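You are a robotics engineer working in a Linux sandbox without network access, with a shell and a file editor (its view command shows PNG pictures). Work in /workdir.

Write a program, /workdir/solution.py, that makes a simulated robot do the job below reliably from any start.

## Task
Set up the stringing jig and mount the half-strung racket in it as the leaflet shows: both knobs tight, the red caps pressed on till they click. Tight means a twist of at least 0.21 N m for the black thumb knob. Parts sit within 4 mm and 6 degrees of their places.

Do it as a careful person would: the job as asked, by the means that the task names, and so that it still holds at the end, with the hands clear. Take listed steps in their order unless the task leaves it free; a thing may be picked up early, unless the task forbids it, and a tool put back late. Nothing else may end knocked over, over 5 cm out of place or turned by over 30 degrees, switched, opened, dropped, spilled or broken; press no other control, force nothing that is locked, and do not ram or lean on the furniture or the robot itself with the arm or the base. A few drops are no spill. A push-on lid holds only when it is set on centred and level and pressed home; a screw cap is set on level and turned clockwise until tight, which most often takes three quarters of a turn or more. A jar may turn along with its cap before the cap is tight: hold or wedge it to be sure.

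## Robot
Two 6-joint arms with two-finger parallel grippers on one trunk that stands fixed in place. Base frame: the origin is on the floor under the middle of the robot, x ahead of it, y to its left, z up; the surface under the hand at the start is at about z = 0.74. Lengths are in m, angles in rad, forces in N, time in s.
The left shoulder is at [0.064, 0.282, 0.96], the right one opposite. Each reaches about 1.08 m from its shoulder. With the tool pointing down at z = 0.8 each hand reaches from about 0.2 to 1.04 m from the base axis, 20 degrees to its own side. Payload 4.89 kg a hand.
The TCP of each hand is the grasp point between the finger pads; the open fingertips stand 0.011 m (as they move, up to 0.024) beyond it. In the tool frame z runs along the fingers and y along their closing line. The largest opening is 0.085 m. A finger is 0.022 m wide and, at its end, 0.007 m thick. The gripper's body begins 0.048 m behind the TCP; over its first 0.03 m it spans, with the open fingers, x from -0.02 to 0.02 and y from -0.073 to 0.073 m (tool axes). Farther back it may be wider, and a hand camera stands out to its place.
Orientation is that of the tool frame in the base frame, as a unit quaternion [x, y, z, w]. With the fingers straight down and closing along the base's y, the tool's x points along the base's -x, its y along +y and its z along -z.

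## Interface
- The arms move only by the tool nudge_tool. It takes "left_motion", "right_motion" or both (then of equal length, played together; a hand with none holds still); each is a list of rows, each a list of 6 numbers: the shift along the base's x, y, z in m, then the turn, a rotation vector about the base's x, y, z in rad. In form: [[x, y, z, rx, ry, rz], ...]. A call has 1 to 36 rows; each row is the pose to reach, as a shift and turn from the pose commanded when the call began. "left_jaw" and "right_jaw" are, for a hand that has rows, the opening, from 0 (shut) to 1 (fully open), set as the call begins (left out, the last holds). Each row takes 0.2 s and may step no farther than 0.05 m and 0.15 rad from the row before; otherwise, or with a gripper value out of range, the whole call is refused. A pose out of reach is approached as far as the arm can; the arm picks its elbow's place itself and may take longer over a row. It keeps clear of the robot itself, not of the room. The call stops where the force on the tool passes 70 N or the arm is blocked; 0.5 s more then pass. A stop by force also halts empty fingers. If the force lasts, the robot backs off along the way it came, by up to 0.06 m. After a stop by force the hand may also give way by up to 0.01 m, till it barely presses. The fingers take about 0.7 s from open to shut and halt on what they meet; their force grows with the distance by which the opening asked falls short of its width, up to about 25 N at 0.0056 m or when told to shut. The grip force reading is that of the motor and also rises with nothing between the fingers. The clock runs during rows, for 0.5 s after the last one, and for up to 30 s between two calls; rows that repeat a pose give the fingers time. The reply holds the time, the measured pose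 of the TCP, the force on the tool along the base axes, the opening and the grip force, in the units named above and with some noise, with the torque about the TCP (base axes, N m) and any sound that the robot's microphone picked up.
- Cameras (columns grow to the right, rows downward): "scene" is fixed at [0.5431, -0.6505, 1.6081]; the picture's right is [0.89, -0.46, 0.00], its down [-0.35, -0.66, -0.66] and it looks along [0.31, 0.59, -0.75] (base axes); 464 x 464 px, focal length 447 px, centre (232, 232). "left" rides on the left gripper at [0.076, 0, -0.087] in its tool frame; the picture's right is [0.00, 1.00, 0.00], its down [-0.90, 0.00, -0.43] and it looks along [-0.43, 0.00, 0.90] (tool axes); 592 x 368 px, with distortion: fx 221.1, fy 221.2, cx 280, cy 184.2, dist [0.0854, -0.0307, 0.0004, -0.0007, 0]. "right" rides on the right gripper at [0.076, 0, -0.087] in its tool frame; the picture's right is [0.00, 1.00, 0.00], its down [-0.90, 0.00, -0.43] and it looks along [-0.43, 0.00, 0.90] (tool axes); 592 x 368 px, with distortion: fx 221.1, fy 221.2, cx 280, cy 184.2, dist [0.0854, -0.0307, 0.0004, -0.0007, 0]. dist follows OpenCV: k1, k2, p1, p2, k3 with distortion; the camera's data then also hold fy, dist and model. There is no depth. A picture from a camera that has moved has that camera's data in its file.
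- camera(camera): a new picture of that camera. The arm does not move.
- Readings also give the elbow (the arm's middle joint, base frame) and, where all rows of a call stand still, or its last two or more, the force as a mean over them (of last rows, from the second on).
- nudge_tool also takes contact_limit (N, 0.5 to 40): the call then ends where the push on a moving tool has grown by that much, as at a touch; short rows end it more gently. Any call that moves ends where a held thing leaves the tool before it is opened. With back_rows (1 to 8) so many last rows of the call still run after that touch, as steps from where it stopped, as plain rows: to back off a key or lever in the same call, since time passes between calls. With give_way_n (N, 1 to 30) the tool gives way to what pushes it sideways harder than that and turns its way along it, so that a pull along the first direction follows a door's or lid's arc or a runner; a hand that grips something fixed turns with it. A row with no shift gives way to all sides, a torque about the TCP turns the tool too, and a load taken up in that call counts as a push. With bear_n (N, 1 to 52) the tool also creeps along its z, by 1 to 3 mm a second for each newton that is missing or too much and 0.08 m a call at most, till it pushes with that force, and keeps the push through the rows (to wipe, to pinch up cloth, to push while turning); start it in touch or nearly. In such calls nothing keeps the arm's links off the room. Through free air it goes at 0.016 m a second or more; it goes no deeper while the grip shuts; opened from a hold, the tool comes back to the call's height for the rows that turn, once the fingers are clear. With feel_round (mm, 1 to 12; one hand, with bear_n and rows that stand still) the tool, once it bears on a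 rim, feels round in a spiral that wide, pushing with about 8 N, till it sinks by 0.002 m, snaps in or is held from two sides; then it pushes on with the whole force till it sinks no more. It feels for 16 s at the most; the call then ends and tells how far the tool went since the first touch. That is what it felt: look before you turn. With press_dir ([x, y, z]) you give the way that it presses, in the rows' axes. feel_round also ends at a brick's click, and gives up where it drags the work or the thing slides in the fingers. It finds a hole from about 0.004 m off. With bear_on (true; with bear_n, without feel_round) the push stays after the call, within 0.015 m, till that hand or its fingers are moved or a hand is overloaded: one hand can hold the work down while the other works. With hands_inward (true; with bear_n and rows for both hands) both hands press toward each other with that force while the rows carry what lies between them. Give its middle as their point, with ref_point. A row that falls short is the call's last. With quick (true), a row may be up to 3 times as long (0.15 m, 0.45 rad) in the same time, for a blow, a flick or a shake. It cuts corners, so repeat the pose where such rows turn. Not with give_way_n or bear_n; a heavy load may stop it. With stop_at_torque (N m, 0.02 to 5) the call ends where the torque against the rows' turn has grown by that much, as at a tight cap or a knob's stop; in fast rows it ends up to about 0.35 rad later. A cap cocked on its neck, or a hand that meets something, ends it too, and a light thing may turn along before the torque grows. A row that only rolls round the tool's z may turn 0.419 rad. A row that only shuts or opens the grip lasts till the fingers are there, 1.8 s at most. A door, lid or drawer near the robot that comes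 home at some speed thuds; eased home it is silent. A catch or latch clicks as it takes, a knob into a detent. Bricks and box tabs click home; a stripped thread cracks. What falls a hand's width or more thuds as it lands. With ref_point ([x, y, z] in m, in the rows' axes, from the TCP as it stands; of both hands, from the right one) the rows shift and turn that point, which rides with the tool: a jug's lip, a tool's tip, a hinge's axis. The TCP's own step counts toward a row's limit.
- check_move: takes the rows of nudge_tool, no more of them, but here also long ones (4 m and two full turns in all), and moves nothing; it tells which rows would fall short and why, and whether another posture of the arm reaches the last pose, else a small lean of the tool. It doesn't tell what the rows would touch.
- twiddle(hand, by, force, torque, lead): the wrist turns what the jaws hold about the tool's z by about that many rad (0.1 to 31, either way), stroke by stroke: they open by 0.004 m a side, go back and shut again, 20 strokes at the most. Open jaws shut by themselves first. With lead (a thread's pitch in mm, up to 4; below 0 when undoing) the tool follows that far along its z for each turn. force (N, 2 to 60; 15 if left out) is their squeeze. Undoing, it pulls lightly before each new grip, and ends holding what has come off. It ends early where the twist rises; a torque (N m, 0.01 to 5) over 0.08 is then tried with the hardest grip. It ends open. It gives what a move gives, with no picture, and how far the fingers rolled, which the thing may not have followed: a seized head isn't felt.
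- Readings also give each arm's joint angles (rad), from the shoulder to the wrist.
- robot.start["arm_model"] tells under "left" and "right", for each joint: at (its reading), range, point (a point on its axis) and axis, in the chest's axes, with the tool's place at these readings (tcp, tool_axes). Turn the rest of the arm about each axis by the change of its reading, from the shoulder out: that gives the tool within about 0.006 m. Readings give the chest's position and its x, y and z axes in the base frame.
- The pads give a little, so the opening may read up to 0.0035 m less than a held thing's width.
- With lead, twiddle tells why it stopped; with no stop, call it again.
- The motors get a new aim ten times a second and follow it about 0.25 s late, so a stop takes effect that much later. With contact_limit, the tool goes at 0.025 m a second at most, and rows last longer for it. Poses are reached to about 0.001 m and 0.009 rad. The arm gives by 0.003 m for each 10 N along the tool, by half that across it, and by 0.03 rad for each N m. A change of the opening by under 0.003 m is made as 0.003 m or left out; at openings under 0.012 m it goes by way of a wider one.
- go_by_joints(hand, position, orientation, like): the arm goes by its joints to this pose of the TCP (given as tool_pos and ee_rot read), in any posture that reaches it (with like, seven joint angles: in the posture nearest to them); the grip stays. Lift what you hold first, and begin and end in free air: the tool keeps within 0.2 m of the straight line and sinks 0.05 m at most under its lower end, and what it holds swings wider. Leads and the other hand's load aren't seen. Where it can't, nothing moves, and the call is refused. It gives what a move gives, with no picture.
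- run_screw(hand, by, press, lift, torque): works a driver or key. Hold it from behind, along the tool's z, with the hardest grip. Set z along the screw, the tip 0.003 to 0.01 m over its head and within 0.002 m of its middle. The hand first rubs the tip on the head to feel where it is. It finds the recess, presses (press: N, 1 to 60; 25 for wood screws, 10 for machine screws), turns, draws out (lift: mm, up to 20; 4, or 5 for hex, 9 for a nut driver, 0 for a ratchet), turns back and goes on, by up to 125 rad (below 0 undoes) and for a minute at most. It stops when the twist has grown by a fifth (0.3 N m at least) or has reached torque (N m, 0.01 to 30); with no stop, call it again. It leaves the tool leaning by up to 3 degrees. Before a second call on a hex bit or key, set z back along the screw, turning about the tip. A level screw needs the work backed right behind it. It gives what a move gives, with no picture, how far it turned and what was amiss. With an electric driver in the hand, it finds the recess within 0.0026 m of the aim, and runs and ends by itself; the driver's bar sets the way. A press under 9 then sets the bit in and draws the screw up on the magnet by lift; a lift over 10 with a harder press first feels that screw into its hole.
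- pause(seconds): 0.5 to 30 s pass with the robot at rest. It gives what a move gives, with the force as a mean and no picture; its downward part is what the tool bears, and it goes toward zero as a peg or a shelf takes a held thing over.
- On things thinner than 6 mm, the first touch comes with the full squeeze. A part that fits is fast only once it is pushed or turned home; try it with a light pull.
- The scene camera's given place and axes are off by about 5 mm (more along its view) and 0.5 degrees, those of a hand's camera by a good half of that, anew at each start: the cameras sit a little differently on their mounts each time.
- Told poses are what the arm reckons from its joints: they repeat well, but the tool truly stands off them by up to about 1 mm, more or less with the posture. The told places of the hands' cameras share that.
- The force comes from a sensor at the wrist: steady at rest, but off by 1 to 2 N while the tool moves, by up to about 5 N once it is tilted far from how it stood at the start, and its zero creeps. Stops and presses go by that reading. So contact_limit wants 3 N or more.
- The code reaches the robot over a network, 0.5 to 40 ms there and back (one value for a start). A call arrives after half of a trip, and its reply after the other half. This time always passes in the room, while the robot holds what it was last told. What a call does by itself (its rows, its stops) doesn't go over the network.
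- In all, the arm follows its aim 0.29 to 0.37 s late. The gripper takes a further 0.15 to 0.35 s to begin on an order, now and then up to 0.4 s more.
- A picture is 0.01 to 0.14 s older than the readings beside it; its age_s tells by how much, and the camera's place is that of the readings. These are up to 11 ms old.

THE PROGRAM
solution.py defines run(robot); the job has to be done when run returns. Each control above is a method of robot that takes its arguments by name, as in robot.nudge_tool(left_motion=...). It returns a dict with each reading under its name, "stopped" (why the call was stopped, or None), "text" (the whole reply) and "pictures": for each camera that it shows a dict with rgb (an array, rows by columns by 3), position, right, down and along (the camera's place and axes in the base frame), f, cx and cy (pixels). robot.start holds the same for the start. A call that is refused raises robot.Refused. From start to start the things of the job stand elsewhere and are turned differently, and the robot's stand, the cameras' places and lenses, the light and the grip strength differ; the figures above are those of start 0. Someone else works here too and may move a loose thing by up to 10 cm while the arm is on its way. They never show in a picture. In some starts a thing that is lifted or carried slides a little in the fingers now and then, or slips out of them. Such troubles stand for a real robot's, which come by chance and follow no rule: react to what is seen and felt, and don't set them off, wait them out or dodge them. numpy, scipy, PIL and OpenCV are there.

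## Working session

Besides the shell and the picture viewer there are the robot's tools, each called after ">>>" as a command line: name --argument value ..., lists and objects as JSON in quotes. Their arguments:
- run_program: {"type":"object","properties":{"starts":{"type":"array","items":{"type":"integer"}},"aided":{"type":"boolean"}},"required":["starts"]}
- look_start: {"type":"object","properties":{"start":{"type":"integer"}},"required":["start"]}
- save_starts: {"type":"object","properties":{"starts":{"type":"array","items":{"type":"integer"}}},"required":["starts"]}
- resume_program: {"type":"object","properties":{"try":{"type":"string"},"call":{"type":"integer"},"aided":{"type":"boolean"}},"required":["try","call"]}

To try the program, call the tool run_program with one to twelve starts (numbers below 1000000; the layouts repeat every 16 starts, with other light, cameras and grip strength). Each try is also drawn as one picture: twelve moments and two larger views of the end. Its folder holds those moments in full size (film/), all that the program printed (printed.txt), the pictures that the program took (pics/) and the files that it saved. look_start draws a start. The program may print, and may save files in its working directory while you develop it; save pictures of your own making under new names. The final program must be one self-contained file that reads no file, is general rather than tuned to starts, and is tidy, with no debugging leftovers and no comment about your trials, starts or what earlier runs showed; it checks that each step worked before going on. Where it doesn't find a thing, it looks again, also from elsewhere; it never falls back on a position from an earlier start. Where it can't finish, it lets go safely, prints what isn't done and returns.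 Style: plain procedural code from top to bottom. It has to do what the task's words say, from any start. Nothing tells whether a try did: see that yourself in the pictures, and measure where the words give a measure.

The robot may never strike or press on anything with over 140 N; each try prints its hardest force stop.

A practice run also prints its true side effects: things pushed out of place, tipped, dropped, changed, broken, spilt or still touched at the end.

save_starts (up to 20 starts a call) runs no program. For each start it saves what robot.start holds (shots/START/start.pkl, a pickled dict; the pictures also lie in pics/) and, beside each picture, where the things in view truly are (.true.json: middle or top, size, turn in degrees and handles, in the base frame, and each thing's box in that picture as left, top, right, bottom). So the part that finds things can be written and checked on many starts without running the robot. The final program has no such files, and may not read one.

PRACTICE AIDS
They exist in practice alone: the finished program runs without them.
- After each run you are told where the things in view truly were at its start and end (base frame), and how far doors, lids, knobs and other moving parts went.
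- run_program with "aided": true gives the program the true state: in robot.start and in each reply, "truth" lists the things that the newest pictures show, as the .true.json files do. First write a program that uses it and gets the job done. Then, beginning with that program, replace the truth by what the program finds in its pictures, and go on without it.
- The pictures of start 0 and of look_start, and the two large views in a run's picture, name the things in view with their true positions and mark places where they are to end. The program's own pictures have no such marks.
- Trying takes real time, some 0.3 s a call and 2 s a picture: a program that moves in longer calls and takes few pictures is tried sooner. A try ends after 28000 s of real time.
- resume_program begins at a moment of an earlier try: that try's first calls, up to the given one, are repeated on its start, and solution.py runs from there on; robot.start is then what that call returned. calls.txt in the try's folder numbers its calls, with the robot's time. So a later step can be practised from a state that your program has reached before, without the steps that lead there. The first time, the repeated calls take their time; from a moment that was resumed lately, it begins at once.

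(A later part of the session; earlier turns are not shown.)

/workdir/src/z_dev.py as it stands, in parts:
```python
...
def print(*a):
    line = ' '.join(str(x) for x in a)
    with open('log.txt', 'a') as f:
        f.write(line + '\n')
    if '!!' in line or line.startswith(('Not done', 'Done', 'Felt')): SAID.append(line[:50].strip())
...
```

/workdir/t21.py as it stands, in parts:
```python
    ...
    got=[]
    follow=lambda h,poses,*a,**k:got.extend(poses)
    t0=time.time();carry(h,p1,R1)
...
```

```bash
cd /workdir && cat src/z_dev.py build.py lg.sh t3.py ed.py
```

```text
# ================= development harness
import pickle, time, base64, zlib
np.set_printoptions(precision=4, suppress=True, linewidth=170)
import builtins
SAID = []
def print(*a):
    line = ' '.join(str(x) for x in a)
    with open('log.txt', 'a') as f:
        f.write(line + '\n')
    if '!!' in line or line.startswith(('Not done', 'Done', 'Felt')): SAID.append(line[:50].strip())
_run = run
def run(robot):
    try:
        _run(robot)
    finally:
        builtins.print('; '.join(SAID)[-500:], '%.0fs' % (time.time() - DEV['t0']))
DEV = dict(calls=0, pics=0, truth=None, t0=time.time())
_call, _snap, _pick, _place, _hunt, _do_step, _check_load, _check_jig, _survey = call, snap, pick, place, hunt, do_step, check_load, check_jig, survey
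NAMES={'cap':'red','spool':'purple','awl':'yellow','side post':'blue side','shaft rest':'green','clamp':'brass','disc':'white','knob':'black','end post':'silver','racket':'half','jig':'stringing'}
def vs(t):
    c=[x for x in DEV['truth'] or [] if x['name'].startswith(NAMES.get(t['kind'],'?'))]
    if not c: return ''
    x=min(c,key=lambda x:np.linalg.norm(x['centre']-middle_of(t)))
    d=(middle_of(t)-x['centre'])*1000
    return 'err %s tilt %.1f/%s'%(d.round(1),lean(t),x['tilt']) if np.linalg.norm(d)<45 else 'no truth near'
def call(control, **a):
    DEV['calls'] += 1
    t0 = time.time()
    stop = _call(control, **a)
    r = ROBOT['reply']
    if stop == 'refused': print('!! REFUSED', control, a)
    DEV['wait'] = DEV.get('wait', 0) + time.time() - t0
    h = a.get('hand') or ('left' if 'left_motion' in a else 'right')
    opts = {k: (round(v, 3) if isinstance(v, float) else v) for k, v in a.items() if not k.endswith('motion') and k not in ('hand', 'press_dir')}
    print('  #%d t%.0f %s %s n%d %s -> %s w%.4f F%s T%s %s' % (DEV['calls'], r['time'], control[:5], h[0], len(a.get(h + '_motion', [])), opts or '', np.array(r[h + '_tool_pos']), r[h + '_width'],
          np.array(r[h + '_force']).round(1), np.array(r[h + '_torque']).round(2), (r['stopped'] or '').split(';')[0].replace('the force on the tool changed by as much as was asked','TOUCH')))
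    extra = [l for l in r['text'].splitlines() if not l.startswith(('left_', 'right_', 'time', 'chest', 'truth')) and 'joints allow' not in l and l != r['stopped']]
    if extra: print('     |', ' / '.join(extra)[:600])
    return stop
_follow = follow
def follow(hand, poses, *a, **k):
    ok = _follow(hand, poses, *a, **k)
    if ok: print('       miss', ((tool(hand)[0] - poses[-1][0]) * 1000).round(1), np.degrees(rotation_vector(tool(hand)[1] @ poses[-1][1].T)).round(2))
    return ok
def snap(hand):
    DEV['calls'] += 1
    t0 = time.time()
    r = ROBOT['controls'].camera(camera=hand)
    DEV['cam'] = DEV.get('cam', 0) + time.time() - t0
    DEV['truth'] = r.get('truth')
    args = (hand, r['pictures'][hand], *tool(hand), opening(hand))
    with open('s%04d.pkl' % DEV['calls'], 'wb') as f:
        pickle.dump(dict(args=args, truth=DEV['truth'], state=state()), f)
    print('  #%d snap %s' % (DEV['calls'], hand))
    return dict(make_shot(*args), name=DEV['calls'])
def slim(t):
    return t and {k: v for k, v in t.items() if k != 'shape' or v is not SHAPES.get(t['kind'])}
def state():
    return dict(things=[slim(t) for t in THINGS], held={h: slim(t) for h, t in HELD.items()}, mount=MOUNT, cast=CAST, room=ROOM, calls=DEV['calls'])
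def restore(s):
    fat = lambda t: t and dict(t, shape=t.get('shape') or SHAPES[t['kind']])
    THINGS[:] = [fat(t) for t in s['things']]
    HELD.update({h: fat(t) for h, t in s['held'].items()})
    MOUNT.update(s['mount']); CAST.update(s['cast']); ROOM.update(s['room']); DEV['calls'] = s['calls']
def pick(plan):
    t = plan['thing']; DEV['kind'] = t['kind']
    print('PICK %s at %s lean %.0f by %s tilt %d cost %.1f to %s' % (t['kind'], middle_of(t), lean(t), plan['hand'], grips_for(t['kind'])['tilt'][plan['grip']], plan['cost'], plan['goal'].get('seat') or plan['goal']['pos']))
    ok = _pick(plan)
    print(' picked' if ok else ' !! NOT PICKED ' + t['kind'] + '   ' * 20, 'score %.2f' % t.get('score', -1), vs(t))
    return ok
def place(plan):
    _place(plan)
    t = THINGS[-1]
    print(' placed' if any(t is plan['goal'] for t in THINGS) else ' !! NOT PLACED %s' % plan['goal']['kind'], vs(plan['goal']))
_sink, _sighting = sink, sighting
def sink(hand, kind, level):
    ok = _sink(hand, kind, level)
    print('   left to go %.1f' % (1000 * (height(hand) - level)), '' if ok else '!! NOT SUNK ' + kind)
    return ok
def sighting(thing, shots, known):
    e, v = edge_likeness(thing, shots, hiding_for(thing, known))
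    if v > 0.3 and (e < 0.5 or 'seat' in thing or thing['kind'] == DEV.get('kind')): print('   shown %s %.2f views %.1f lean %.1f' % (thing['kind'], e, v, lean(thing)), vs(thing))
    return _sighting(thing, shots, known)
def hunt(point=None):
    print('!! HUNT', *missing(), '   ' * 20, point)
    _hunt(point)
    print('   after hunt', missing())
def check_load(hand, shot):
    before = carried(hand, *tool(hand))
    t = _check_load(hand, shot)
    print('   load moved %s mm %s deg like %.2f' % (((t['pos'] - before['pos']) @ tool(hand)[1] * 1000).round(1), np.degrees(rotation_vector(t['rot'] @ before['rot'].T) @ tool(hand)[1]).round(1), edge_likeness(t, [shot], [])[0]), vs(t))
    return t
_carry = carry
def carry(hand, pos, rot):
    global follow
    inner = follow
    def spy(h, poses, *a, **k):
        print('   carry', ' '.join('%.0f' % (1000 * (lowest(carried(h, *p)) - TABLE)) for p in poses), 'via', poses[len(poses) // 3][0])
        return inner(h, poses, *a, **k)
    follow = spy
    try:
        return _carry(hand, pos, rot)
    finally:
        follow = inner
def check_jig(shot, load, play):
    jig = of_kind('jig')[0]; was = jig['pos']
    _check_jig(shot, load, play)
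    print('   jig moved %s mm at %s yaw %.2f' % (((jig['pos'] - was) * 1000).round(1)[:2], jig['pos'], np.degrees(jig['rot'][1, 0])))
_confirm_racket = confirm_racket
def confirm_racket(r):
    _confirm_racket(r)
    t = of_kind('racket')
    print('   racket check', '!! RESEAT' if not t or t[0] is not r else 'ok', ((t[0]['pos'] - r['pos']) * 1000).round(1) if t else '', vs(r))
def survey():
    if RESUME:
        restore(pickle.loads(zlib.decompress(base64.b64decode(RESUME))))
        call('pause', seconds=0.5)
        return True
    ok = _survey()
    print('SURVEY', ROOM, 'missing', missing(), ' '.join('%s%.0f' % (t['kind'][:4], 100 * t.get('score', 0)) for t in THINGS), '%.0fs' % (time.time() - DEV['t0']))
    with open('cp00.pkl', 'wb') as f:
        pickle.dump(state(), f)
    if missing(): print('!! missing', missing())
    return ok
def do_step(step):
    k = STEPS.index(step)
    if k >= UNTIL:
        return False
    if is_done(step):
        return True
    with open('cp%02d.pkl' % k, 'wb') as f:
        pickle.dump(state(), f)
    print('STEP %d %s after call %d, %.0fs (moves %.0f, cam %.0f)' % (k, step, DEV['calls'], time.time() - DEV['t0'], DEV.get('wait', 0), DEV.get('cam', 0)))
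    ok = _do_step(step)
    with open('cp%02d.pkl' % (k + 1), 'wb') as f:
        pickle.dump(state(), f)
    if not ok: print('!! STEP FAILED', step)
    return ok
import sys,pickle,zlib,base64
# usage: build.py final | build.py dev [until] [checkpoint.pkl]
s=''.join(open('src/%s.py'%n).read() for n in('a_model','b_vision','c_find','d_plan','e_move','f_job'))
if sys.argv[1]=='dev':
    until=int(sys.argv[2]) if len(sys.argv)>2 else 99
    res=None
    if len(sys.argv)>3:
        d=pickle.load(open(sys.argv[3],'rb'));d=d.get('state',d);print('resume at call',d['calls'])
        res=base64.b64encode(zlib.compress(pickle.dumps(d))).decode()
    s+=open('src/z_dev.py').read()+'\nUNTIL=%d\nRESUME=%r\n'%(until,res)
open('solution.py','w').write(s);compile(s,'solution.py','exec');print(len(s.splitlines()),'lines')
#!/bin/bash
# lg.sh run:start from to  -> compact log between steps
d=$(ls -d runs/${1%%:*}_start${1##*:})
awk -v a="$2" -v b="$3" '/^STEP /{on=($2>=a&&$2<=b)} on' $d/log.txt | grep -v "^       miss" | sed -e 's/nudge //' -e "s/'contact_limit'/lim/" -e "s/'\(left\|right\)_jaw'/jaw/" -e 's/stopped in row [0-9]* ([a-z]* hand)//' -e 's/  */ /g' -e 's/0\.\([0-9]\{3,4\}\)/.\1/g' -e 's/ T\[[^]]*\]//' | cut -c1-${4:-170}
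from off import *
def dry(a):
    restore(pickle.load(open(rd(a,0)+'/cp00.pkl','rb')))
    t0=time.time();out=[];worst=0
    for step in STEPS:
        for k in range(7):
            t1=time.time()
            loose=[t for t in of_kind(step[0]) if 'seat' not in t]
            p=plan_step(loose,seat_of(step),THINGS)
            worst=max(worst,time.time()-t1)
            if p['cost']==np.inf:
                t=loose[0]
                out.append('%s FAIL(%.3f,%.3f l%.0f)'%(step[0],*middle_of(t)[:2],lean(t)));t.update(seat_of(step));break
            kind=p['thing']['kind'];g=grips_for(kind);seat=p['goal'].get('seat')
            wc=way_cost(p['thing'],p['hand'],p['grip'],p['start'],height_maps(all_but(p['thing']))),way_cost(p['goal'],p['hand'],p['grip'],p['end'],height_maps(all_but(p['thing'])))
            if p['cost']>1.9 or max(wc)>0.5 or kind!=step[0]: out.append('%s%s %s%d%s %.1f%s%s'%('*'*(kind!=step[0]),kind.split()[0],p['hand'][0].upper(),g['tilt'][p['grip']],'s'*int(13<=p['grip']%40<26),p['cost'],wc if max(wc)>.2 else '','' if seat else '@%s%.2f,%.2f'%('L'*int(lean(p['goal'])>45),*p['goal']['pos'][:2])))
            p['thing'].update(p['goal'])
            if seat:break
    print(a[4:],'%.0fs/%.0f'%(time.time()-t0,worst),' | '.join(out),flush=True)
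if __name__=='__main__':
    for a in sys.argv[1:]: dry(a)
def sub(f,a,b):
    f='src/'+f+'.py';s=open(f).read();assert s.count(a)==1,(f,a,s.count(a));open(f,'w').write(s.replace(a,b))
def between(f,a,b,new):
    f='src/'+f+'.py';s=open(f).read();i=s.index(a);j=s.index(b,i+1) if b else len(s);open(f,'w').write(s[:i]+new+s[j:])
```

```bash
cd /workdir && sed -i 's/^    follow=lambda/    off.follow=lambda/; s/^from off import \*/from off import *\nimport off/' t21.py && python t21.py 013:55; ls runs
```

```text
end post left 1.6s 25 25 26 26 25 33 33 33 33 33 33 33 33 49 65 81 97 113 122 122 123
end post right 1.2s 17 17 17 17 17 17 17 17 17 25 41 57 73 89 105 121 122 123
side post left 1.5s 25 25 25 25 25 33 33 33 36 52 53 52 36 33 40 40 40 39 38 36 52 53 53
side post right 1.4s 25 25 25 25 25 25 25 26 34 34 34 32 31 32 35 35 36 52 54 54
side post right 1.5s 25 25 25 25 25 25 25 25 25 25 25 33 33 36 52 53 54 54 52 36 33 44 53 53 53
side post right 1.4s 25 25 25 25 25 25 25 25 25 25 25 25 25 25 33 33 44 53 53 53
shaft rest right 1.5s 21 21 22 23 23 24 25 25 26 26 26 25 25 24 23 24 39 48 51 53 54
clamp left 1.6s 19 19 23 25 25 25 25 25 23 22 22 33 46 63 79 87 87 71 56 40 39 39 40
clamp right 1.6s 25 25 25 25 25 25 25 25 25 25 25 25 25 33 49 65 81 97 113 122 122 122 113 97 89
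racket right 2.3s 114 114 114 115 115 125 127 127 127 126 126 126 126 126 126 126 125 125 125 124 124 124 124
disc left 1.9s 30 30 38 47 48 49 51 52 53 53 53 52 52 68 84 98 100 103 111 112 98 96 95 95 95 104 121 123 123 123
disc left 1.6s 143 143 135 119 103 87 71 55 49 61 61 61 56 52 60 60 73 89 105 121 123 123 123
knob left 1.3s 73 73 65 51 51 51 51 50 34 18 17 25 33 33 33 25 17 17 17 17
knob right 1.3s 17 17 24 40 56 72 88 98 98 98 98 98 96 97 113 123 123 123
knob left 1.6s 17 17 25 25 26 26 26 26 33 33 31 31 31 25 19 19 19 19 19 19 19 19 19
knob left 1.3s 18 18 20 21 23 24 26 34 42 42 42 42 34 25 24 22 21 20 19 18 18
knob left 1.0s 17 17 17 25 40 56 72 88 98 113 122 122 122
cap left 1.3s 25 25 25 25 35 45 51 52 52 51 66 82 84 84 84 96 103 112 112 112
cap right 1.6s 25 25 25 25 25 25 25 25 32 48 64 80 95 97 97 97 97 97 97 111 111 104 103 112 112 112
cap left 1.5s 135 135 127 111 95 79 62 46 30 17 17 17 17 17 17 22 32 33 46 62 79 95 111 112 112
cap left 2.0s 22 22 25 25 25 25 25 25 25 25 25 24 19 18 18 21 37 54 61 71 87 94 109 113 116 116 116 111 97 101 112 112 112
awl left 0.8s 75 75 75 73 74 82 84 84
spool left 0.8s 25 25 25 33 48 64 65 65 65
002_start1
003_start0
004_start0
005_start0
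006_start9
007_start16
007_start17
007_start18
007_start19
007_start20
007_start21
007_start22
007_start23
008_start21
009_start17
009_start18
009_start19
009_start21
010_start16
010_start20
010_start22
010_start23
010_start24
010_start25
010_start26
010_start27
010_start28
010_start29
010_start30
010_start31
011_start16
012_start32
012_start33
012_start37
012_start38
012_start39
013_start36
013_start42
013_start44
013_start45
013_start46
013_start55
```

View /workdir/v/a.png

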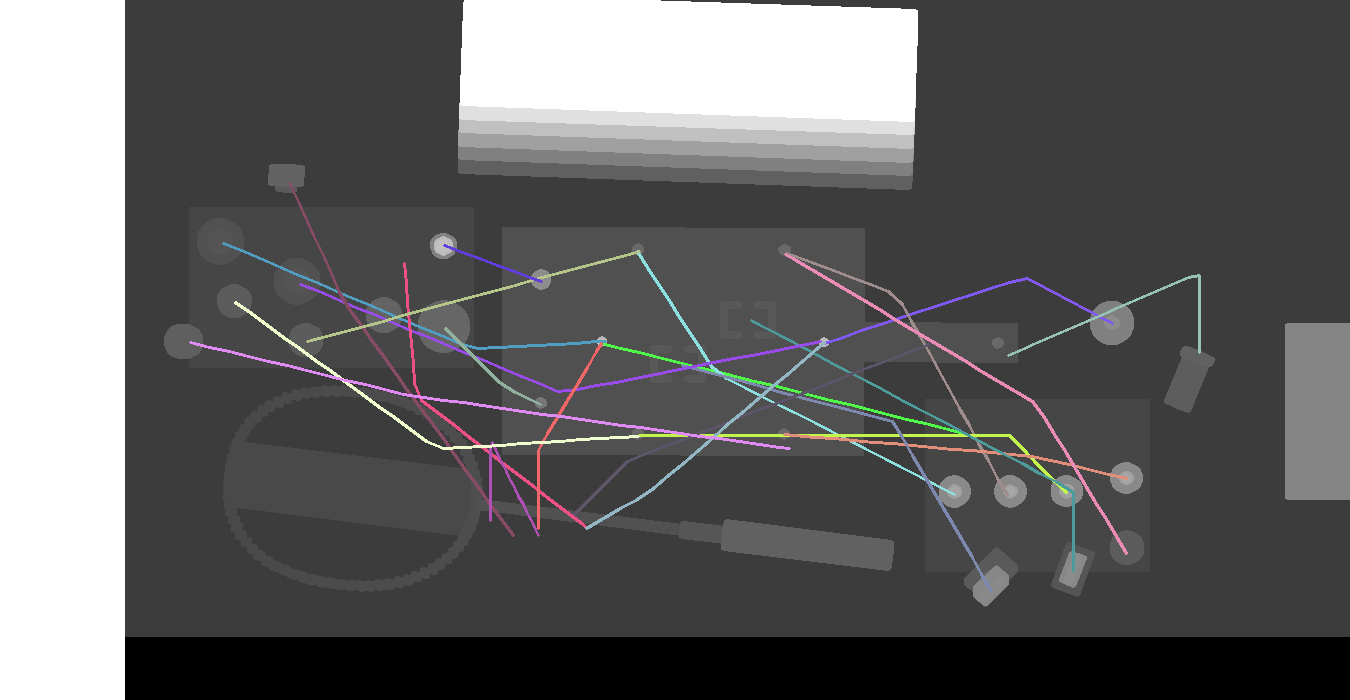

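```bash
cd /workdir && (timeout 560 python t3.py 012:32 012:33 009:18 009:19 013:36 012:37 012:38 012:39 > v/d1.txt 2>&1 & timeout 560 python t3.py 010:24 010:25 013:42 010:27 013:44 013:45 013:46 010:31 > v/d2.txt 2>&1; wait; cat v/d1.txt v/d2.txt)
```

```text
32 68s/12 *shaft R8 6.5@0.79,-0.15 | end R90 5.4@L0.70,-0.48 | side R70 5.0@0.67,-0.49
33 30s/3 
18 32s/3 
19 30s/3 
36 64s/16 side R62 3.5(0.3, 0.1) | *shaft R0 6.0@0.73,-0.16 | side R70 5.0@0.67,-0.44 | disc L45 2.7(0.1, 0.3)
37 32s/3 disc L30 1.9(0.3, 0.3) | knob L8 2.0@0.76,-0.11 | cap L45 2.1
38 58s/17 shaft R62 3.3 | *awl L55 6.3@L0.72,0.45 | disc L30 2.7(0.9, 0.3) | awl L55 2.6
39 47s/6 shaft R62 3.4 | knob L105 7.1@L0.75,0.38 | knob L30 2.8@0.76,0.40 | cap L55 3.0(0.0, 0.3)
24 29s/3 
25 42s/7 shaft R70 4.8@0.67,-0.44 | disc L38 2.5(0.1, 0.9) | knob L15 2.0@0.76,-0.14
42 74s/10 side R62 4.3(0.3, 0.9) | knob L105 6.9@L0.75,0.38 | knob L30 2.8@0.76,0.40
27 34s/6 disc L45 2.9(0.0, 0.9)
44 44s/10 knob L8 1.9@0.74,-0.16 | knob L105 7.0@L0.75,0.45 | knob L30 2.8@0.76,0.42
45 26s/2 disc L38 2.1(0.0, 0.3)
46 70s/13 side R62 3.7(0.3, 0.3) | disc L55 3.7(0.1, 0.9) | knob L105 7.0@L0.76,0.33 | knob L30 2.8@0.76,0.30
31 39s/6 knob L105 7.0@L0.75,0.39 | knob L30 2.8@0.76,0.40
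```

```bash
cd /workdir && python build.py dev
```

```text
1866 lines
```

>>> run_program --starts '[58,62,63,64,70,73]' --aided true

```text
start 58: the program ran to its end; ended at 1780 s after 690 calls; force stops 0; side effects: none; picture: runs/014_start58/film.png
truly, at the start (base frame, m): stringing jig base middle [0.858, -0.011, 0.793], turned -90.0 degrees; silver end post middle [0.768, -0.215, 0.78], turned -90.0 degrees; white clamp disc middle [0.956, 0.549, 0.754], turned -88.0 degrees; silver end post middle [0.768, -0.29, 0.78], turned -90.0 degrees; white clamp disc middle [0.919, 0.433, 0.754], turned -88.0 degrees; blue side post middle [0.696, -0.24, 0.787], turned 2.0 degrees; blue side post middle [0.71, -0.318, 0.787], turned -76.0 degrees; blue side post middle [0.767, -0.44, 0.754], turned -178.0 degrees; blue side post middle [0.708, -0.374, 0.787], turned -90.0 degrees; brass string clamp middle [0.63, -0.2, 0.777], turned -151.0 degrees; brass string clamp middle [0.644, -0.312, 0.777], turned -3.0 degrees; green shaft rest middle [0.87, -0.371, 0.768], turned 154.0 degrees; purple string spool middle [0.873, 0.305, 0.761], turned -90.0 degrees; yellow setting awl middle [0.955, 0.305, 0.801], turned -90.0 degrees; half-strung racket middle [0.685, 0.19, 0.751], turned -7.0 degrees; black thumb knob middle [1.012, 0.368, 0.756], turned 95.0 degrees
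truly, at the end (base frame, m): stringing jig base middle [0.858, -0.011, 0.793], turned -90.0 degrees; silver end post middle [0.858, 0.146, 0.788], turned -70.0 degrees; white clamp disc middle [0.858, 0.147, 0.827], turned -57.0 degrees; silver end post middle [0.858, -0.075, 0.788], turned -80.0 degrees; white clamp disc middle [0.858, -0.075, 0.827], turned 152.0 degrees; blue side post middle [0.95, 0.111, 0.795], turned 24.0 degrees; blue side post middle [0.766, 0.11, 0.796], turned -48.0 degrees; blue side post middle [0.767, -0.035, 0.795], turned -97.0 degrees; blue side post middle [0.949, -0.035, 0.795], turned -90.0 degrees; brass string clamp middle [0.836, 0.071, 0.785], turned -90.0 degrees; brass string clamp middle [0.879, 0.001, 0.785], turned 90.0 degrees; green shaft rest middle [0.858, -0.249, 0.784], turned 168.0 degrees; purple string spool middle [0.873, 0.305, 0.761], turned -90.0 degrees; yellow setting awl middle [0.919, 0.208, 0.809], turned -107.0 degrees; half-strung racket middle [0.859, -0.171, 0.816], turned 0.0 degrees; black thumb knob middle [0.858, 0.147, 0.845], turned -25.0 degrees
!! HUNT awl; !! NOT PLACED awl err [ 1.2  0.5 -0. ] tilt 0.0/0; !! HUNT awl; !! HUNT awl; !! HUNT awl; !! HUNT awl; !! HUNT awl; !! STEP FAILED ('awl', 0.062, 0.172, 0.02); Not done: awl, spool 4022s

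start 62: the program ran to its end; ended at 1387 s after 489 calls; force stops 0; side effects: none; picture: runs/014_start62/film.png
truly, at the start (base frame, m): stringing jig base middle [0.858, -0.061, 0.793], turned -90.0 degrees; silver end post middle [0.768, -0.265, 0.78], turned -90.0 degrees; white clamp disc middle [0.961, 0.509, 0.753], turned 101.0 degrees; silver end post middle [0.854, -0.388, 0.772], turned 54.0 degrees; white clamp disc middle [0.991, 0.382, 0.754], turned -21.0 degrees; blue side post middle [0.713, -0.247, 0.787], turned -176.0 degrees; blue side post middle [0.708, -0.312, 0.787], turned -90.0 degrees; blue side post middle [0.708, -0.368, 0.787], turned -90.0 degrees; blue side post middle [0.716, -0.49, 0.754], turned 180.0 degrees; brass string clamp middle [0.63, -0.254, 0.777], turned -169.0 degrees; brass string clamp middle [0.629, -0.37, 0.777], turned -83.0 degrees; green shaft rest middle [0.768, -0.372, 0.776], turned 88.0 degrees; purple string spool middle [0.891, 0.272, 0.761], turned -84.0 degrees; yellow setting awl middle [0.955, 0.255, 0.801], turned -90.0 degrees; half-strung racket middle [0.685, 0.14, 0.751], turned -7.0 degrees; black thumb knob middle [1.019, 0.319, 0.756], turned -87.0 degrees
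truly, at the end (base frame, m): stringing jig base middle [0.858, -0.061, 0.793], turned -90.0 degrees; silver end post middle [0.858, 0.097, 0.788], turned -60.0 degrees; white clamp disc middle [0.858, 0.097, 0.827], turned 21.0 degrees; silver end post middle [0.858, -0.125, 0.788], turned 74.0 degrees; white clamp disc middle [0.858, -0.125, 0.827], turned -109.0 degrees; blue side post middle [0.95, 0.06, 0.795], turned -176.0 degrees; blue side post middle [0.949, -0.085, 0.795], turned -40.0 degrees; blue side post middle [0.766, 0.061, 0.795], turned -59.0 degrees; blue side post middle [0.767, -0.085, 0.795], turned 6.0 degrees; brass string clamp middle [0.88, -0.049, 0.785], turned -90.0 degrees; brass string clamp middle [0.836, 0.021, 0.785], turned -90.0 degrees; green shaft rest middle [0.858, -0.3, 0.784], turned 99.0 degrees; purple string spool middle [0.796, 0.157, 0.769], turned -118.0 degrees; yellow setting awl middle [0.92, 0.157, 0.809], turned -100.0 degrees; half-strung racket middle [0.858, -0.221, 0.816], turned 0.0 degrees; black thumb knob middle [0.858, 0.097, 0.845], turned -145.0 degrees
Done: every part is in its place. 3590s

start 63: the program ran to its end; ended at 1374 s after 488 calls; force stops 0; side effects: none; picture: runs/014_start63/film.png
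truly, at the start (base frame, m): stringing jig base middle [0.858, -0.011, 0.793], turned -90.0 degrees; silver end post middle [0.76, -0.361, 0.78], turned -87.0 degrees; white clamp disc middle [0.922, 0.548, 0.754], turned -59.0 degrees; silver end post middle [0.768, -0.291, 0.78], turned -92.0 degrees; white clamp disc middle [0.958, 0.453, 0.754], turned -90.0 degrees; blue side post middle [0.711, -0.205, 0.787], turned -92.0 degrees; blue side post middle [0.709, -0.26, 0.787], turned -92.0 degrees; blue side post middle [0.699, -0.328, 0.787], turned -3.0 degrees; blue side post middle [0.705, -0.372, 0.787], turned -92.0 degrees; brass string clamp middle [0.653, -0.216, 0.777], turned -92.0 degrees; brass string clamp middle [0.65, -0.296, 0.777], turned -92.0 degrees; green shaft rest middle [0.847, -0.305, 0.768], turned -152.0 degrees; purple string spool middle [0.873, 0.305, 0.761], turned -90.0 degrees; yellow setting awl middle [0.955, 0.305, 0.801], turned -90.0 degrees; half-strung racket middle [0.685, 0.19, 0.751], turned -7.0 degrees; black thumb knob middle [1.016, 0.391, 0.756], turned 97.0 degrees
truly, at the end (base frame, m): stringing jig base middle [0.858, -0.011, 0.793], turned -90.0 degrees; silver end post middle [0.858, -0.075, 0.788], turned -65.0 degrees; white clamp disc middle [0.858, 0.147, 0.827], turned -55.0 degrees; silver end post middle [0.858, 0.146, 0.788], turned -14.0 degrees; white clamp disc middle [0.858, -0.076, 0.827], turned 169.0 degrees; blue side post middle [0.951, 0.111, 0.795], turned -12.0 degrees; blue side post middle [0.949, -0.035, 0.795], turned -40.0 degrees; blue side post middle [0.765, 0.111, 0.795], turned 87.0 degrees; blue side post middle [0.767, -0.035, 0.795], turned -61.0 degrees; brass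 string clamp middle [0.836, 0.071, 0.785], turned -90.0 degrees; brass string clamp middle [0.88, 0.0, 0.785], turned -89.0 degrees; green shaft rest middle [0.858, -0.249, 0.784], turned -150.0 degrees; purple string spool middle [0.796, 0.208, 0.769], turned -120.0 degrees; yellow setting awl middle [0.921, 0.208, 0.809], turned -100.0 degrees; half-strung racket middle [0.859, -0.171, 0.816], turned 0.0 degrees; black thumb knob middle [0.858, 0.147, 0.845], turned 61.0 degrees
Done: every part is in its place. 3440s

start 64: the program ran to its end; ended at 1427 s after 531 calls; force stops 0; side effects: none; picture: runs/014_start64/film.png
truly, at the start (base frame, m): stringing jig base middle [0.858, -0.011, 0.793], turned -90.0 degrees; silver end post middle [0.768, -0.215, 0.78], turned -90.0 degrees; white clamp disc middle [0.971, 0.523, 0.754], turned -144.0 degrees; silver end post middle [0.843, -0.327, 0.759], turned -85.0 degrees; white clamp disc middle [0.958, 0.453, 0.754], turned -90.0 degrees; blue side post middle [0.708, -0.206, 0.787], turned -90.0 degrees; blue side post middle [0.708, -0.262, 0.787], turned -90.0 degrees; blue side post middle [0.708, -0.318, 0.787], turned -90.0 degrees; blue side post middle [0.842, -0.4, 0.754], turned 86.0 degrees; brass string clamp middle [0.651, -0.22, 0.777], turned -90.0 degrees; brass string clamp middle [0.723, -0.396, 0.777], turned 59.0 degrees; green shaft rest middle [0.88, -0.354, 0.768], turned 9.0 degrees; purple string spool middle [0.885, 0.324, 0.761], turned -90.0 degrees; yellow setting awl middle [0.955, 0.305, 0.801], turned -90.0 degrees; half-strung racket middle [0.685, 0.19, 0.751], turned -7.0 degrees; black thumb knob middle [0.93, 0.384, 0.76], turned 47.0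 degrees
truly, at the end (base frame, m): stringing jig base middle [0.858, -0.011, 0.793], turned -90.0 degrees; silver end post middle [0.858, 0.147, 0.788], turned -52.0 degrees; white clamp disc middle [0.858, 0.147, 0.827], turned -124.0 degrees; silver end post middle [0.858, -0.076, 0.788], turned -35.0 degrees; white clamp disc middle [0.858, -0.075, 0.827], turned 150.0 degrees; blue side post middle [0.951, 0.111, 0.795], turned -10.0 degrees; blue side post middle [0.949, -0.035, 0.795], turned -10.0 degrees; blue side post middle [0.765, 0.111, 0.795], turned -59.0 degrees; blue side post middle [0.767, -0.035, 0.795], turned 76.0 degrees; brass string clamp middle [0.836, 0.071, 0.785], turned -90.0 degrees; brass string clamp middle [0.88, 0.001, 0.785], turned 90.0 degrees; green shaft rest middle [0.857, -0.25, 0.784], turned 38.0 degrees; purple string spool middle [0.796, 0.208, 0.769], turned -129.0 degrees; yellow setting awl middle [0.921, 0.208, 0.809], turned -100.0 degrees; half-strung racket middle [0.858, -0.171, 0.816], turned 0.0 degrees; black thumb knob middle [0.858, 0.147, 0.845], turned -51.0 degrees
!! HUNT knob; !! NOT PICKED knob; Done: every part is in its place. 3355s

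start 70: the program ran to its end; ended at 1339 s after 464 calls; force stops 0; side effects: none; picture: runs/014_start70/film.png
truly, at the start (base frame, m): stringing jig base middle [0.858, -0.011, 0.793], turned -90.0 degrees; silver end post middle [0.866, -0.314, 0.772], turned -113.0 degrees; white clamp disc middle [0.968, 0.513, 0.754], turned 167.0 degrees; silver end post middle [0.763, -0.282, 0.78], turned -90.0 degrees; white clamp disc middle [0.999, 0.297, 0.751], turned -94.0 degrees; blue side post middle [0.703, -0.198, 0.787], turned -90.0 degrees; blue side post middle [0.703, -0.254, 0.787], turned -90.0 degrees; blue side post middle [0.703, -0.31, 0.787], turned -90.0 degrees; blue side post middle [0.787, -0.391, 0.787], turned 49.0 degrees; brass string clamp middle [0.633, -0.189, 0.777], turned -163.0 degrees; brass string clamp middle [0.63, -0.282, 0.777], turned 88.0 degrees; green shaft rest middle [0.824, -0.376, 0.753], turned -117.0 degrees; purple string spool middle [0.873, 0.305, 0.761], turned -90.0 degrees; yellow setting awl middle [0.955, 0.305, 0.801], turned -90.0 degrees; half-strung racket middle [0.685, 0.19, 0.751], turned -7.0 degrees; black thumb knob middle [0.953, 0.417, 0.76], turned 164.0 degrees
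truly, at the end (base frame, m): stringing jig base middle [0.858, -0.011, 0.793], turned -90.0 degrees; silver end post middle [0.858, -0.075, 0.788], turned -97.0 degrees; white clamp disc middle [0.857, -0.076, 0.827], turned 28.0 degrees; silver end post middle [0.857, 0.146, 0.788], turned -61.0 degrees; white clamp disc middle [0.858, 0.146, 0.827], turned -4.0 degrees; blue side post middle [0.95, 0.11, 0.795], turned -61.0 degrees; blue side post middle [0.766, -0.035, 0.795], turned -71.0 degrees; blue side post middle [0.765, 0.11, 0.795], turned -111.0 degrees; blue side post middle [0.948, -0.036, 0.795], turned 68.0 degrees; brass string clamp middle [0.835, 0.071, 0.785], turned -91.0 degrees; brass string clamp middle [0.879, 0.001, 0.785], turned 91.0 degrees; green shaft rest middle [0.857, -0.249, 0.784], turned -75.0 degrees; purple string spool middle [0.796, 0.207, 0.769], turned -130.0 degrees; yellow setting awl middle [0.92, 0.207, 0.809], turned -113.0 degrees; half-strung racket middle [0.858, -0.171, 0.816], turned 0.0 degrees; black thumb knob middle [0.858, 0.147, 0.845], turned 121.0 degrees
Done: every part is in its place. 3325s

start 73: the program ran to its end; ended at 1283 s after 484 calls; force stops 0; side effects: none; picture: runs/014_start73/film.png
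truly, at the start (base frame, m): stringing jig base middle [0.858, -0.011, 0.793], turned -90.0 degrees; silver end post middle [0.768, -0.215, 0.78], turned -90.0 degrees; white clamp disc middle [0.997, 0.544, 0.752], turned -168.0 degrees; silver end post middle [0.865, -0.349, 0.772], turned -132.0 degrees; white clamp disc middle [0.898, 0.462, 0.754], turned -84.0 degrees; blue side post middle [0.708, -0.206, 0.787], turned -90.0 degrees; blue side post middle [0.708, -0.262, 0.787], turned -90.0 degrees; blue side post middle [0.708, -0.318, 0.787], turned -90.0 degrees; blue side post middle [0.708, -0.374, 0.787], turned -90.0 degrees; brass string clamp middle [0.651, -0.22, 0.777], turned -90.0 degrees; brass string clamp middle [0.651, -0.3, 0.777], turned -90.0 degrees; green shaft rest middle [0.827, -0.381, 0.753], turned -105.0 degrees; purple string spool middle [0.873, 0.305, 0.761], turned -90.0 degrees; yellow setting awl middle [0.955, 0.305, 0.801], turned -90.0 degrees; half-strung racket middle [0.685, 0.19, 0.751], turned -7.0 degrees; black thumb knob middle [0.986, 0.368, 0.76], turned 64.0 degrees
truly, at the end (base frame, m): stringing jig base middle [0.858, -0.011, 0.793], turned -90.0 degrees; silver end post middle [0.858, 0.147, 0.788], turned -56.0 degrees; white clamp disc middle [0.858, 0.147, 0.827], turned 141.0 degrees; silver end post middle [0.858, -0.076, 0.788], turned -162.0 degrees; white clamp disc middle [0.858, -0.075, 0.827], turned 165.0 degrees; blue side post middle [0.95, 0.111, 0.795], turned -10.0 degrees; blue side post middle [0.768, -0.035, 0.796], turned -76.0 degrees; blue side post middle [0.766, 0.111, 0.795], turned -95.0 degrees; blue side post middle [0.949, -0.035, 0.795], turned -88.0 degrees;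 brass string clamp middle [0.836, 0.071, 0.785], turned -90.0 degrees; brass string clamp middle [0.88, 0.001, 0.785], turned -90.0 degrees; green shaft rest middle [0.858, -0.249, 0.784], turned -81.0 degrees; purple string spool middle [0.796, 0.208, 0.769], turned -130.0 degrees; yellow setting awl middle [0.921, 0.208, 0.809], turned -100.0 degrees; half-strung racket middle [0.859, -0.172, 0.816], turned 0.0 degrees; black thumb knob middle [0.858, 0.147, 0.845], turned 5.0 degrees
!! HUNT cap; !! NOT PLACED cap; Done: every part is in its place. 3263s
```

```bash
cd /workdir && ./lg.sh 014:58 18 18 200 | head -150
```

```text
STEP 18 ('awl', .062, .172, 0.02) after call 442, 3167s (moves 2638, cam 219)
PICK awl at [.955 .3059 .801 ] lean 0 by left tilt 8 cost 0.2 to ('awl', .062, .172, 0.02)
 #443 t1268 l n4 -> [ .7616 -.0365 .9312] w.0384 F[ 0.4 -1.4 -1.3] 
 #444 t1271 l n11 {jaw: .271} -> [.9538 .3059 .9029] w.0237 F[ 0.5 -1.2 -1.9] 
 #445 snap left
 shown awl 0.64 views 0.7 lean 0.0 err [ 0.4 0.8 -0. ] tilt 0.0/0
 #446 t1273 l n3 -> [.9546 .3054 .8859] w.0237 F[ 0.2 -1.4 -0.8] 
 #447 snap left
 shown awl 0.67 views 0.7 lean 0.0 err [ 0.1 0.7 -0. ] tilt 0.0/0
 #448 t1274 l n3 -> [.9551 .3062 .8861] w.0237 F[ 0.7 -1.1 -0.8] 
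 #449 t1277 l n12 {lim: 5} -> [.9538 .3055 .8371] w.0237 F[ 1. -0.8 -0.8] 
 #450 t1279 l n4 {jaw: 0.0} -> [.9538 .3055 .8372] w.0148 F[ 0.8 -1.1 -0.6] 
 picked score 0.57 err [ 0.1 0.7 -0. ] tilt 0.0/0
 carry 75 75 75 74 66 82 84 84 via [.9475 .2877 .9002]
 #451 t1283 l n12 -> [.9189 .2084 .9089] w.0148 F[ 0.8 -1.3 -1.5] 
 #452 snap left
 load moved [0. 0.6 1. ] mm [-0.4 -0.1 0.1] deg like 0.40 err [ 0.3 0.4 -1.3] tilt 0.7/0
 jig moved [0.2 0.9] mm at [.8575 .0367 0.74 ] yaw -0.22
 #453 t1284 l n4 -> [.919 .2084 .9011] w.0000 F[ 0.1 -0.8 -1.1] : the held thing left the tool
 #454 t1286 l n4 {jaw: .271} -> [.919 .2084 .9011] w.0227 F[ 0.2 -0.9 -1. ] 
!! HUNT awl [.919 .2084 .9011]
 #455 t1288 l n7 {jaw: 1.0} -> [.859 .1484 .9198] w.0852 F[ 0.6 -0.6 -1.1] 
 #456 snap left
 #457 t1292 l n15 {jaw: 1.0} -> [.9334 .1615 .9163] w.0852 F[ 0.1 -1.6 -0.9] 
 #458 snap left
 #459 t1297 l n16 {jaw: 1.0} -> [0.95 .2682 .9186] w.0852 F[ 0.5 -1.6 -1.6] 
 #460 snap left
 #461 t1300 l n15 {jaw: 1.0} -> [.8596 .2684 .9201] w.0852 F[ 0.5 -0.5 -1. ] 
 #462 snap left
 #463 t1314 l n8 {jaw: 1.0} -> [.7912 0.17 .9202] w.0852 F[ 0.1 -1.2 -0.9] 
 #464 snap left
 #465 t1317 l n13 {jaw: 1.0} -> [.8113 .1106 .9201] w.0852 F[ 0.6 -0.8 -1.3] 
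 #466 snap left
 #467 t1321 l n15 {jaw: 1.0} -> [.8315 .1702 .9204] w.0852 F[ 0.2 -1.2 -0.9] 
 #468 snap left
 #469 t1325 l n13 {jaw: 1.0} -> [.8415 .3602 .9196] w.0852 F[ 0.6 -1.7 -1.1] 
 #470 snap left
 #471 t1327 l n8 {jaw: 1.0} -> [.6611 .1798 .9202] w.0852 F[ 0.4 -0.6 -0.7] 
 #472 snap left
 #473 t1330 l n7 {jaw: 1.0} -> [.6618 .3907 .9195] w.0852 F[ 0.7 -1.6 -1.2] 
 #474 snap left
 #475 t1332 l n7 {jaw: 1.0} -> [.814 .5118 .9129] w.0852 F[ 0.2 -0.6 -1.7] 
 #476 snap left
 #477 t1334 l n6 {jaw: 1.0} -> [.9824 .5117 .9132] w.0852 F[-0.1 -0.8 -1.2] 
 #478 snap left
 #479 t1336 l n6 {jaw: 1.0} -> [.9748 .3603 .9161] w.0852 F[ 0.2 -1.5 -1.4] 
 #480 snap left
 #481 t1340 l n16 -> [.4195 .3604 1.0599] w.0852 F[ 0.7 -1.6 -1.2] 
 #482 t1344 r n18 {jaw: 1.0} -> [ .8413 -0.04 .9201] w.0848 F[-0.3 -0.5 -0.6] 
 #483 snap right
 #484 t1348 r n12 {jaw: 1.0} -> [.8118 .0305 0.92 ] w.0848 F[ 0. -0.2 -0.3] 
 #485 snap right
 #486 t1352 r n15 {jaw: 1.0} -> [ .841 -.0196 .9201] w.0848 F[ 0.1 0.2 -0.4] 
 #487 snap right
 #488 t1355 r n13 {jaw: 1.0} -> [ .9019 -0.21 .9198] w.0848 F[ 0.1 0.5 -0.3] 
 #489 snap right
 #490 t1358 r n7 {jaw: 1.0} -> [ .8911 -.4003 .9202] w.0848 F[-0.7 0.1 -0.7] 
 #491 snap right
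 #492 t1360 r n6 {jaw: 1.0} -> [ .7514 -.3994 .9194] w.0848 F[ 0.1 0.3 -0.2] 
 #493 snap right
 #494 t1362 r n5 {jaw: 1.0} -> [ .6312 -.3599 .9209] w.0848 F[ 0.2 0.3 -0.3] 
 #495 snap right
 #496 t1364 r n7 {jaw: 1.0} -> [ .6309 -.1798 .9195] w.0848 F[-0.1 -0.4 -1. ] 
 #497 snap right
 #498 t1366 r n5 {jaw: 1.0} -> [ .762 -0.19 0.92 ] w.0848 F[-0.5 0.2 -0.2] 
 #499 snap right
 after hunt {'awl': 1}
 !! NOT PLACED awl err [ 1.2 0.5 -0. ] tilt 0.0/0
!! HUNT awl None
 #500 t1385 r n12 -> [ .4201 -.3592 1.0598] w.0848 F[ 0.3 0.2 -0.4] 
 #501 t1389 l n16 {jaw: 1.0} -> [.8317 .162 .9202] w.0852 F[-0.2 -1. -1.8] 
 #502 snap left
 #503 t1392 l n13 {jaw: 1.0} -> [.8519 .1016 .9198] w.0852 F[ 0. -1. -1.6] 
 #504 snap left
 #505 t1396 l n15 {jaw: 1.0} -> [.8726 .1625 .9201] w.0852 F[ 0.1 -1.4 -1.8] 
 #506 snap left
 #507 t1400 l n13 {jaw: 1.0} -> [.8819 .3516 0.92 ] w.0852 F[ 0.8 -1.1 -1.8] 
 #508 snap left
 #509 t1402 l n8 {jaw: 1.0} -> [.7018 .1716 .9206] w.0852 F[ 0.3 -1.2 -1.4] 
 #510 snap left
 #511 t1404 l n7 {jaw: 1.0} -> [.7018 .3822 .9197] w.0852 F[ 0.7 -1.4 -1.6] 
 #512 snap left
 #513 t1407 l n7 {jaw: 1.0} -> [.8542 .5037 .9131] w.0852 F[ 0.3 -0.8 -1.6] 
 #514 snap left
 #515 t1409 l n6 {jaw: 1.0} -> [.996 .5049 .9126] w.0852 F[ 0.5 -0.6 -1.6] 
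 #516 snap left
 #517 t1411 l n6 {jaw: 1.0} -> [.9964 .3519 .9133] w.0852 F[ 1.2 -1.2 -2. ] 
 #518 snap left
 #519 t1415 l n16 -> [.4199 0.36 1.0594] w.0852 F[ 0.5 -1.2 -1.9] 
 #520 t1419 r n17 {jaw: 1.0} -> [ .8648 -.0544 .9193] w.0848 F[-0.7 -0.4 -0.5] 
 #521 snap right
 #522 t1423 r n12 {jaw: 1.0} -> [.8339 .0151 .9193] w.0848 F[-0.2 -0.5 -0.8] 
 #523 snap right
 #524 t1427 r n15 {jaw: 1.0} -> [ .8647 -.0344 .919 ] w.0848 F[-0.4 -0.3 -0.2] 
 #525 snap right
 #526 t1430 r n13 {jaw: 1.0} -> [ .924 -.2243 .9185] w.0848 F[-0.4 0.3 -0.1] 
 #527 snap right
 #528 t1433 r n7 {jaw: 1.0} -> [ .9316 -.4088 .9199] w.0848 F[-0.2 -0.1 -0.4] 
 #529 snap right
 #530 t1435 r n6 {jaw: 1.0} -> [ .7917 -.4074 .9201] w.0848 F[-0.1 -0.2 -0.3] 
 #531 snap right
 #532 t1437 r n5 {jaw: 1.0} -> [ .6723 -.3688 .9205] w.0848 F[-0.1 0. -0.8] 
 #533 snap right
 #534 t1439 r n7 {jaw: 1.0} -> [ .6722 -.1871 .9198] w.0848 F[-0.5 -0.4 -0.1] 
 #535 snap right
 #536 t1441 r n5 {jaw: 1.0} -> [ .802 -.1988 .9199] w.0848 F[-0.5 -0.1 -0.5] 
 #537 snap right
 after hunt {'awl': 1}
!! HUNT awl None
 #538 t1465 r n12 -> [ 0.42 -.3599 1.0593] w.0848 F[ 0. 0.5 -0.8] 
 #539 t1469 l n16 {jaw: 1.0} -> [.8298 .1627 .9202] w.0852 F[ 0.6 -1.1 -1.9] 
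 #540 snap left
 #541 t1472 l n13 {jaw: 1.0} -> [.8502 .1031 .9201] w.0852 F[ 0.5 -0.6 -1.5] 
 #542 snap left
 #543 t1476 l n15 {jaw: 1.0} -> [.8698 .1624 .9198] w.0852 F[ 0.3 -1.9 -1.5] 
 #544 snap left
 #545 t1480 l n13 {jaw: 1.0} -> [.8794 .3534 .9203] w.0852 F[ 0.5 -1.4 -2.1] 
 #546 snap left
 #547 t1482 l n8 {jaw: 1.0} -> [.7002 .1725 0.92 ] w.0852 F[ 0.5 -0.6 -1.4] 
 #548 snap left
 #549 t1485 l n7 {jaw: 1.0} -> [.6996 .3833 .9198] w.0852 F[ 0.1 -1.2 -2.3] 
 #550 snap left
 #551 t1487 l n7 {jaw: 1.0} -> [.8522 .5043 .9129] w.0852 F[ 0.5 -0.7 -1.6] 
 #552 snap left
 #553 t1489 l n6 {jaw: 1.0} -> [.9932 .5058 .9129] w.0852 F[ 0.6 -0.7 -1.8] 
 #554 snap left
 #555 t1491 l n6 {jaw: 1.0} -> [.9937 .3524 .913 ] w.0852 F[ 0.4 -1.2 -1.6] 
 #556 snap left
 #557 t1496 l n16 -> [.4206 0.36 1.0595] w.0852 F[ 0.4 -0.6 -1.2] 
 #558 t1500 r n17 {jaw: 1.0} -> [ .862 -.0539 .9193] w.0848 F[-0.9 -0.5 -0.6] 
 #559 snap right
 #560 t1503 r n12 {jaw: 1.0} -> [.8322 .0163 .9193] w.0848 F[-0.3 -0.5 -0.4] 
 #561 snap right
 #562 t1507 r n15 {jaw: 1.0} -> [ .8626 -.0333 .9186] w.0848 F[-0.4 0.3 -0.3] 
 #563 snap right
 #564 t1510 r n13 {jaw: 1.0} -> [ .9215 -.2239 .9193] w.0848 F[-0.4 0.7 -0.5] 
 #565 snap right
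 #566 t1513 r n7 {jaw: 1.0} -> [ .9293 -.4072 .9195] w.0848 F[ 0.2 0.1 -0.9] 
 #567 snap right
 #568 t1515 r n6 {jaw: 1.0} -> [ 0.79 -.4075 .9203] w.0848 F[-0.3 0. 0. ] 
 #569 snap right
 #570 t1517 r n5 {jaw: 1.0} -> [ .6701 -.3672 .9201] w.0848 F[-0.1 0.2 0. ] 
 #571 snap right
 #572 t1519 r n7 {jaw: 1.0} -> [ .6696 -.187 .9202] w.0848 F[-0.3 -0.2 -0.4] 
 #573 snap right
 #574 t1521 r n5 {jaw: 1.0} -> [ 0.8 -.1971 .9198] w.0848 F[-0.2 -0.2 -0.5] 
 #575 snap right
 after hunt {'awl': 1}
!! HUNT awl None
 #576 t1546 r n12 -> [ .4201 -.3597 1.0598] w.0848 F[ 0.4 -0.1 -0.5] 
```

```bash
cd /workdir && grep -n "!!" runs/014_start64/log.txt runs/014_start73/log.txt | cut -c1-200
```

```text
runs/014_start64/log.txt:713:!! HUNT knob                                                              [0.9302 0.385  0.7597]
runs/014_start64/log.txt:730: !! NOT PICKED knob                                                             score 0.51 no truth near
runs/014_start73/log.txt:836:!! HUNT cap                                                              [ 0.7768 -0.2482  0.8172]
runs/014_start73/log.txt:850: !! NOT PLACED cap 
```

```bash
cd /workdir && python - <<'E'
import glob,re
for d in sorted(glob.glob('runs/01[0-4]*')):
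    L=open(d+'/log.txt').read().splitlines()
    npick=0
    for i,l in enumerate(L):
        if l.startswith('PICK'): pk=l
        if l.startswith(' picked'): npick+=1; ip=i
        if 'left the tool' in l:
            print(d[5:],npick,pk[:60],'| calls since pick',sum(x.startswith('  #') for x in L[ip:i+1]),'|',re.sub(' +',' ',l)[:90])
    print(d[5:],'picks',npick)
E
```

```text
010_start16 picks 0
010_start20 picks 0
010_start22 picks 0
010_start23 picks 0
010_start24 picks 0
010_start25 picks 0
010_start26 picks 0
010_start27 picks 0
010_start28 picks 0
010_start29 picks 0
010_start30 picks 0
010_start31 picks 0
011_start16 picks 4
012_start32 picks 24
012_start33 19 PICK cap at [0.8599 0.538  0.7571] lean 0 by left tilt 22 co | calls since pick 1 |  #408 t1153 nudge l n9 -> [0.8599 0.5341 0.8939] w0.0000 F[ 0.1 0.9 -0.2] T[-0.14 0.03 -0.
012_start33 picks 22
012_start37 picks 21
012_start38 14 PICK knob at [0.8756 0.3761 0.7596] lean 0 by left tilt 0 co | calls since pick 2 |  #317 t698 nudge l n11 -> [0.818 0.3171 0.9007] w0.0000 F[-0.6 0. 0.2] T[ 0. -0.1 0.01] st
012_start38 16 PICK knob at [0.6724 0.1616 0.7517] lean 0 by right tilt 0 c | calls since pick 1 |  #352 t772 nudge r n8 -> [0.6695 0.1615 0.8642] w0.0000 F[ 0. 0. -0.7] T[0. 0. 0.01] stopp
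012_start38 19 PICK knob at [0.8553 0.3962 0.7633] lean 90 by left tilt 70  | calls since pick 1 |  #431 t1171 nudge l n9 -> [0.8452 0.403 0.9108] w0.0000 F[-1. -0.8 -1.1] T[ 0.07 -0.21 0.0
012_start38 22 PICK cap at [0.6282 0.1912 0.7491] lean 0 by left tilt 15 co | calls since pick 1 |  #488 t1457 nudge l n9 -> [0.6268 0.1915 0.8476] w0.0000 F[-0.5 -0.7 -1. ] T[ 0.06 -0.13 0
012_start38 picks 29
012_start39 picks 14
013_start36 picks 23
013_start42 12 PICK disc at [0.9561 0.5484 0.754 ] lean 0 by left tilt 30 c | calls since pick 1 |  #269 t586 nudge l n9 -> [0.952 0.5413 0.912 ] w0.0152 F[ 0.6 -0.5 -0.7] T[0.11 0. 0.04] s
013_start42 picks 12
013_start44 picks 23
013_start45 7 PICK shaft rest at [ 0.8211 -0.2162  0.7681] lean 0 by right | calls since pick 1 |  #164 t356 nudge r n8 -> [ 0.8199 -0.2168 0.8948] w0.0000 F[-0.2 1. -0.5] T[-0.13 -0.04 0.
013_start45 picks 22
013_start46 8 PICK clamp at [ 0.6286 -0.3695  0.777 ] lean 0 by right tilt | calls since pick 1 |  #179 t405 nudge r n8 -> [ 0.6272 -0.3692 0.8953] w0.0000 F[ 0.3 -0.2 -0.6] T[0. 0.01 0. ]
013_start46 picks 9
013_start55 picks 23
014_start58 22 PICK awl at [0.955  0.3059 0.801 ] lean 0 by left tilt 8 cos | calls since pick 3 |  #453 t1284 nudge l n4 -> [0.919 0.2084 0.9011] w0.0000 F[ 0.1 -0.8 -1.1] T[0.11 0. 0.06] 
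014_start58 picks 22
014_start62 picks 23
014_start63 picks 23
014_start64 picks 25
014_start70 picks 22
014_start73 18 PICK cap at [ 0.6555 -0.3944  0.7568] lean 0 by right tilt 2 | calls since pick 1 |  #364 t1061 nudge r n28 -> [ 0.7768 -0.2482 0.8172] w0.0000 F[ 0.6 -1.8 -1.1] T[0.25 0. 0.
014_start73 picks 23
```

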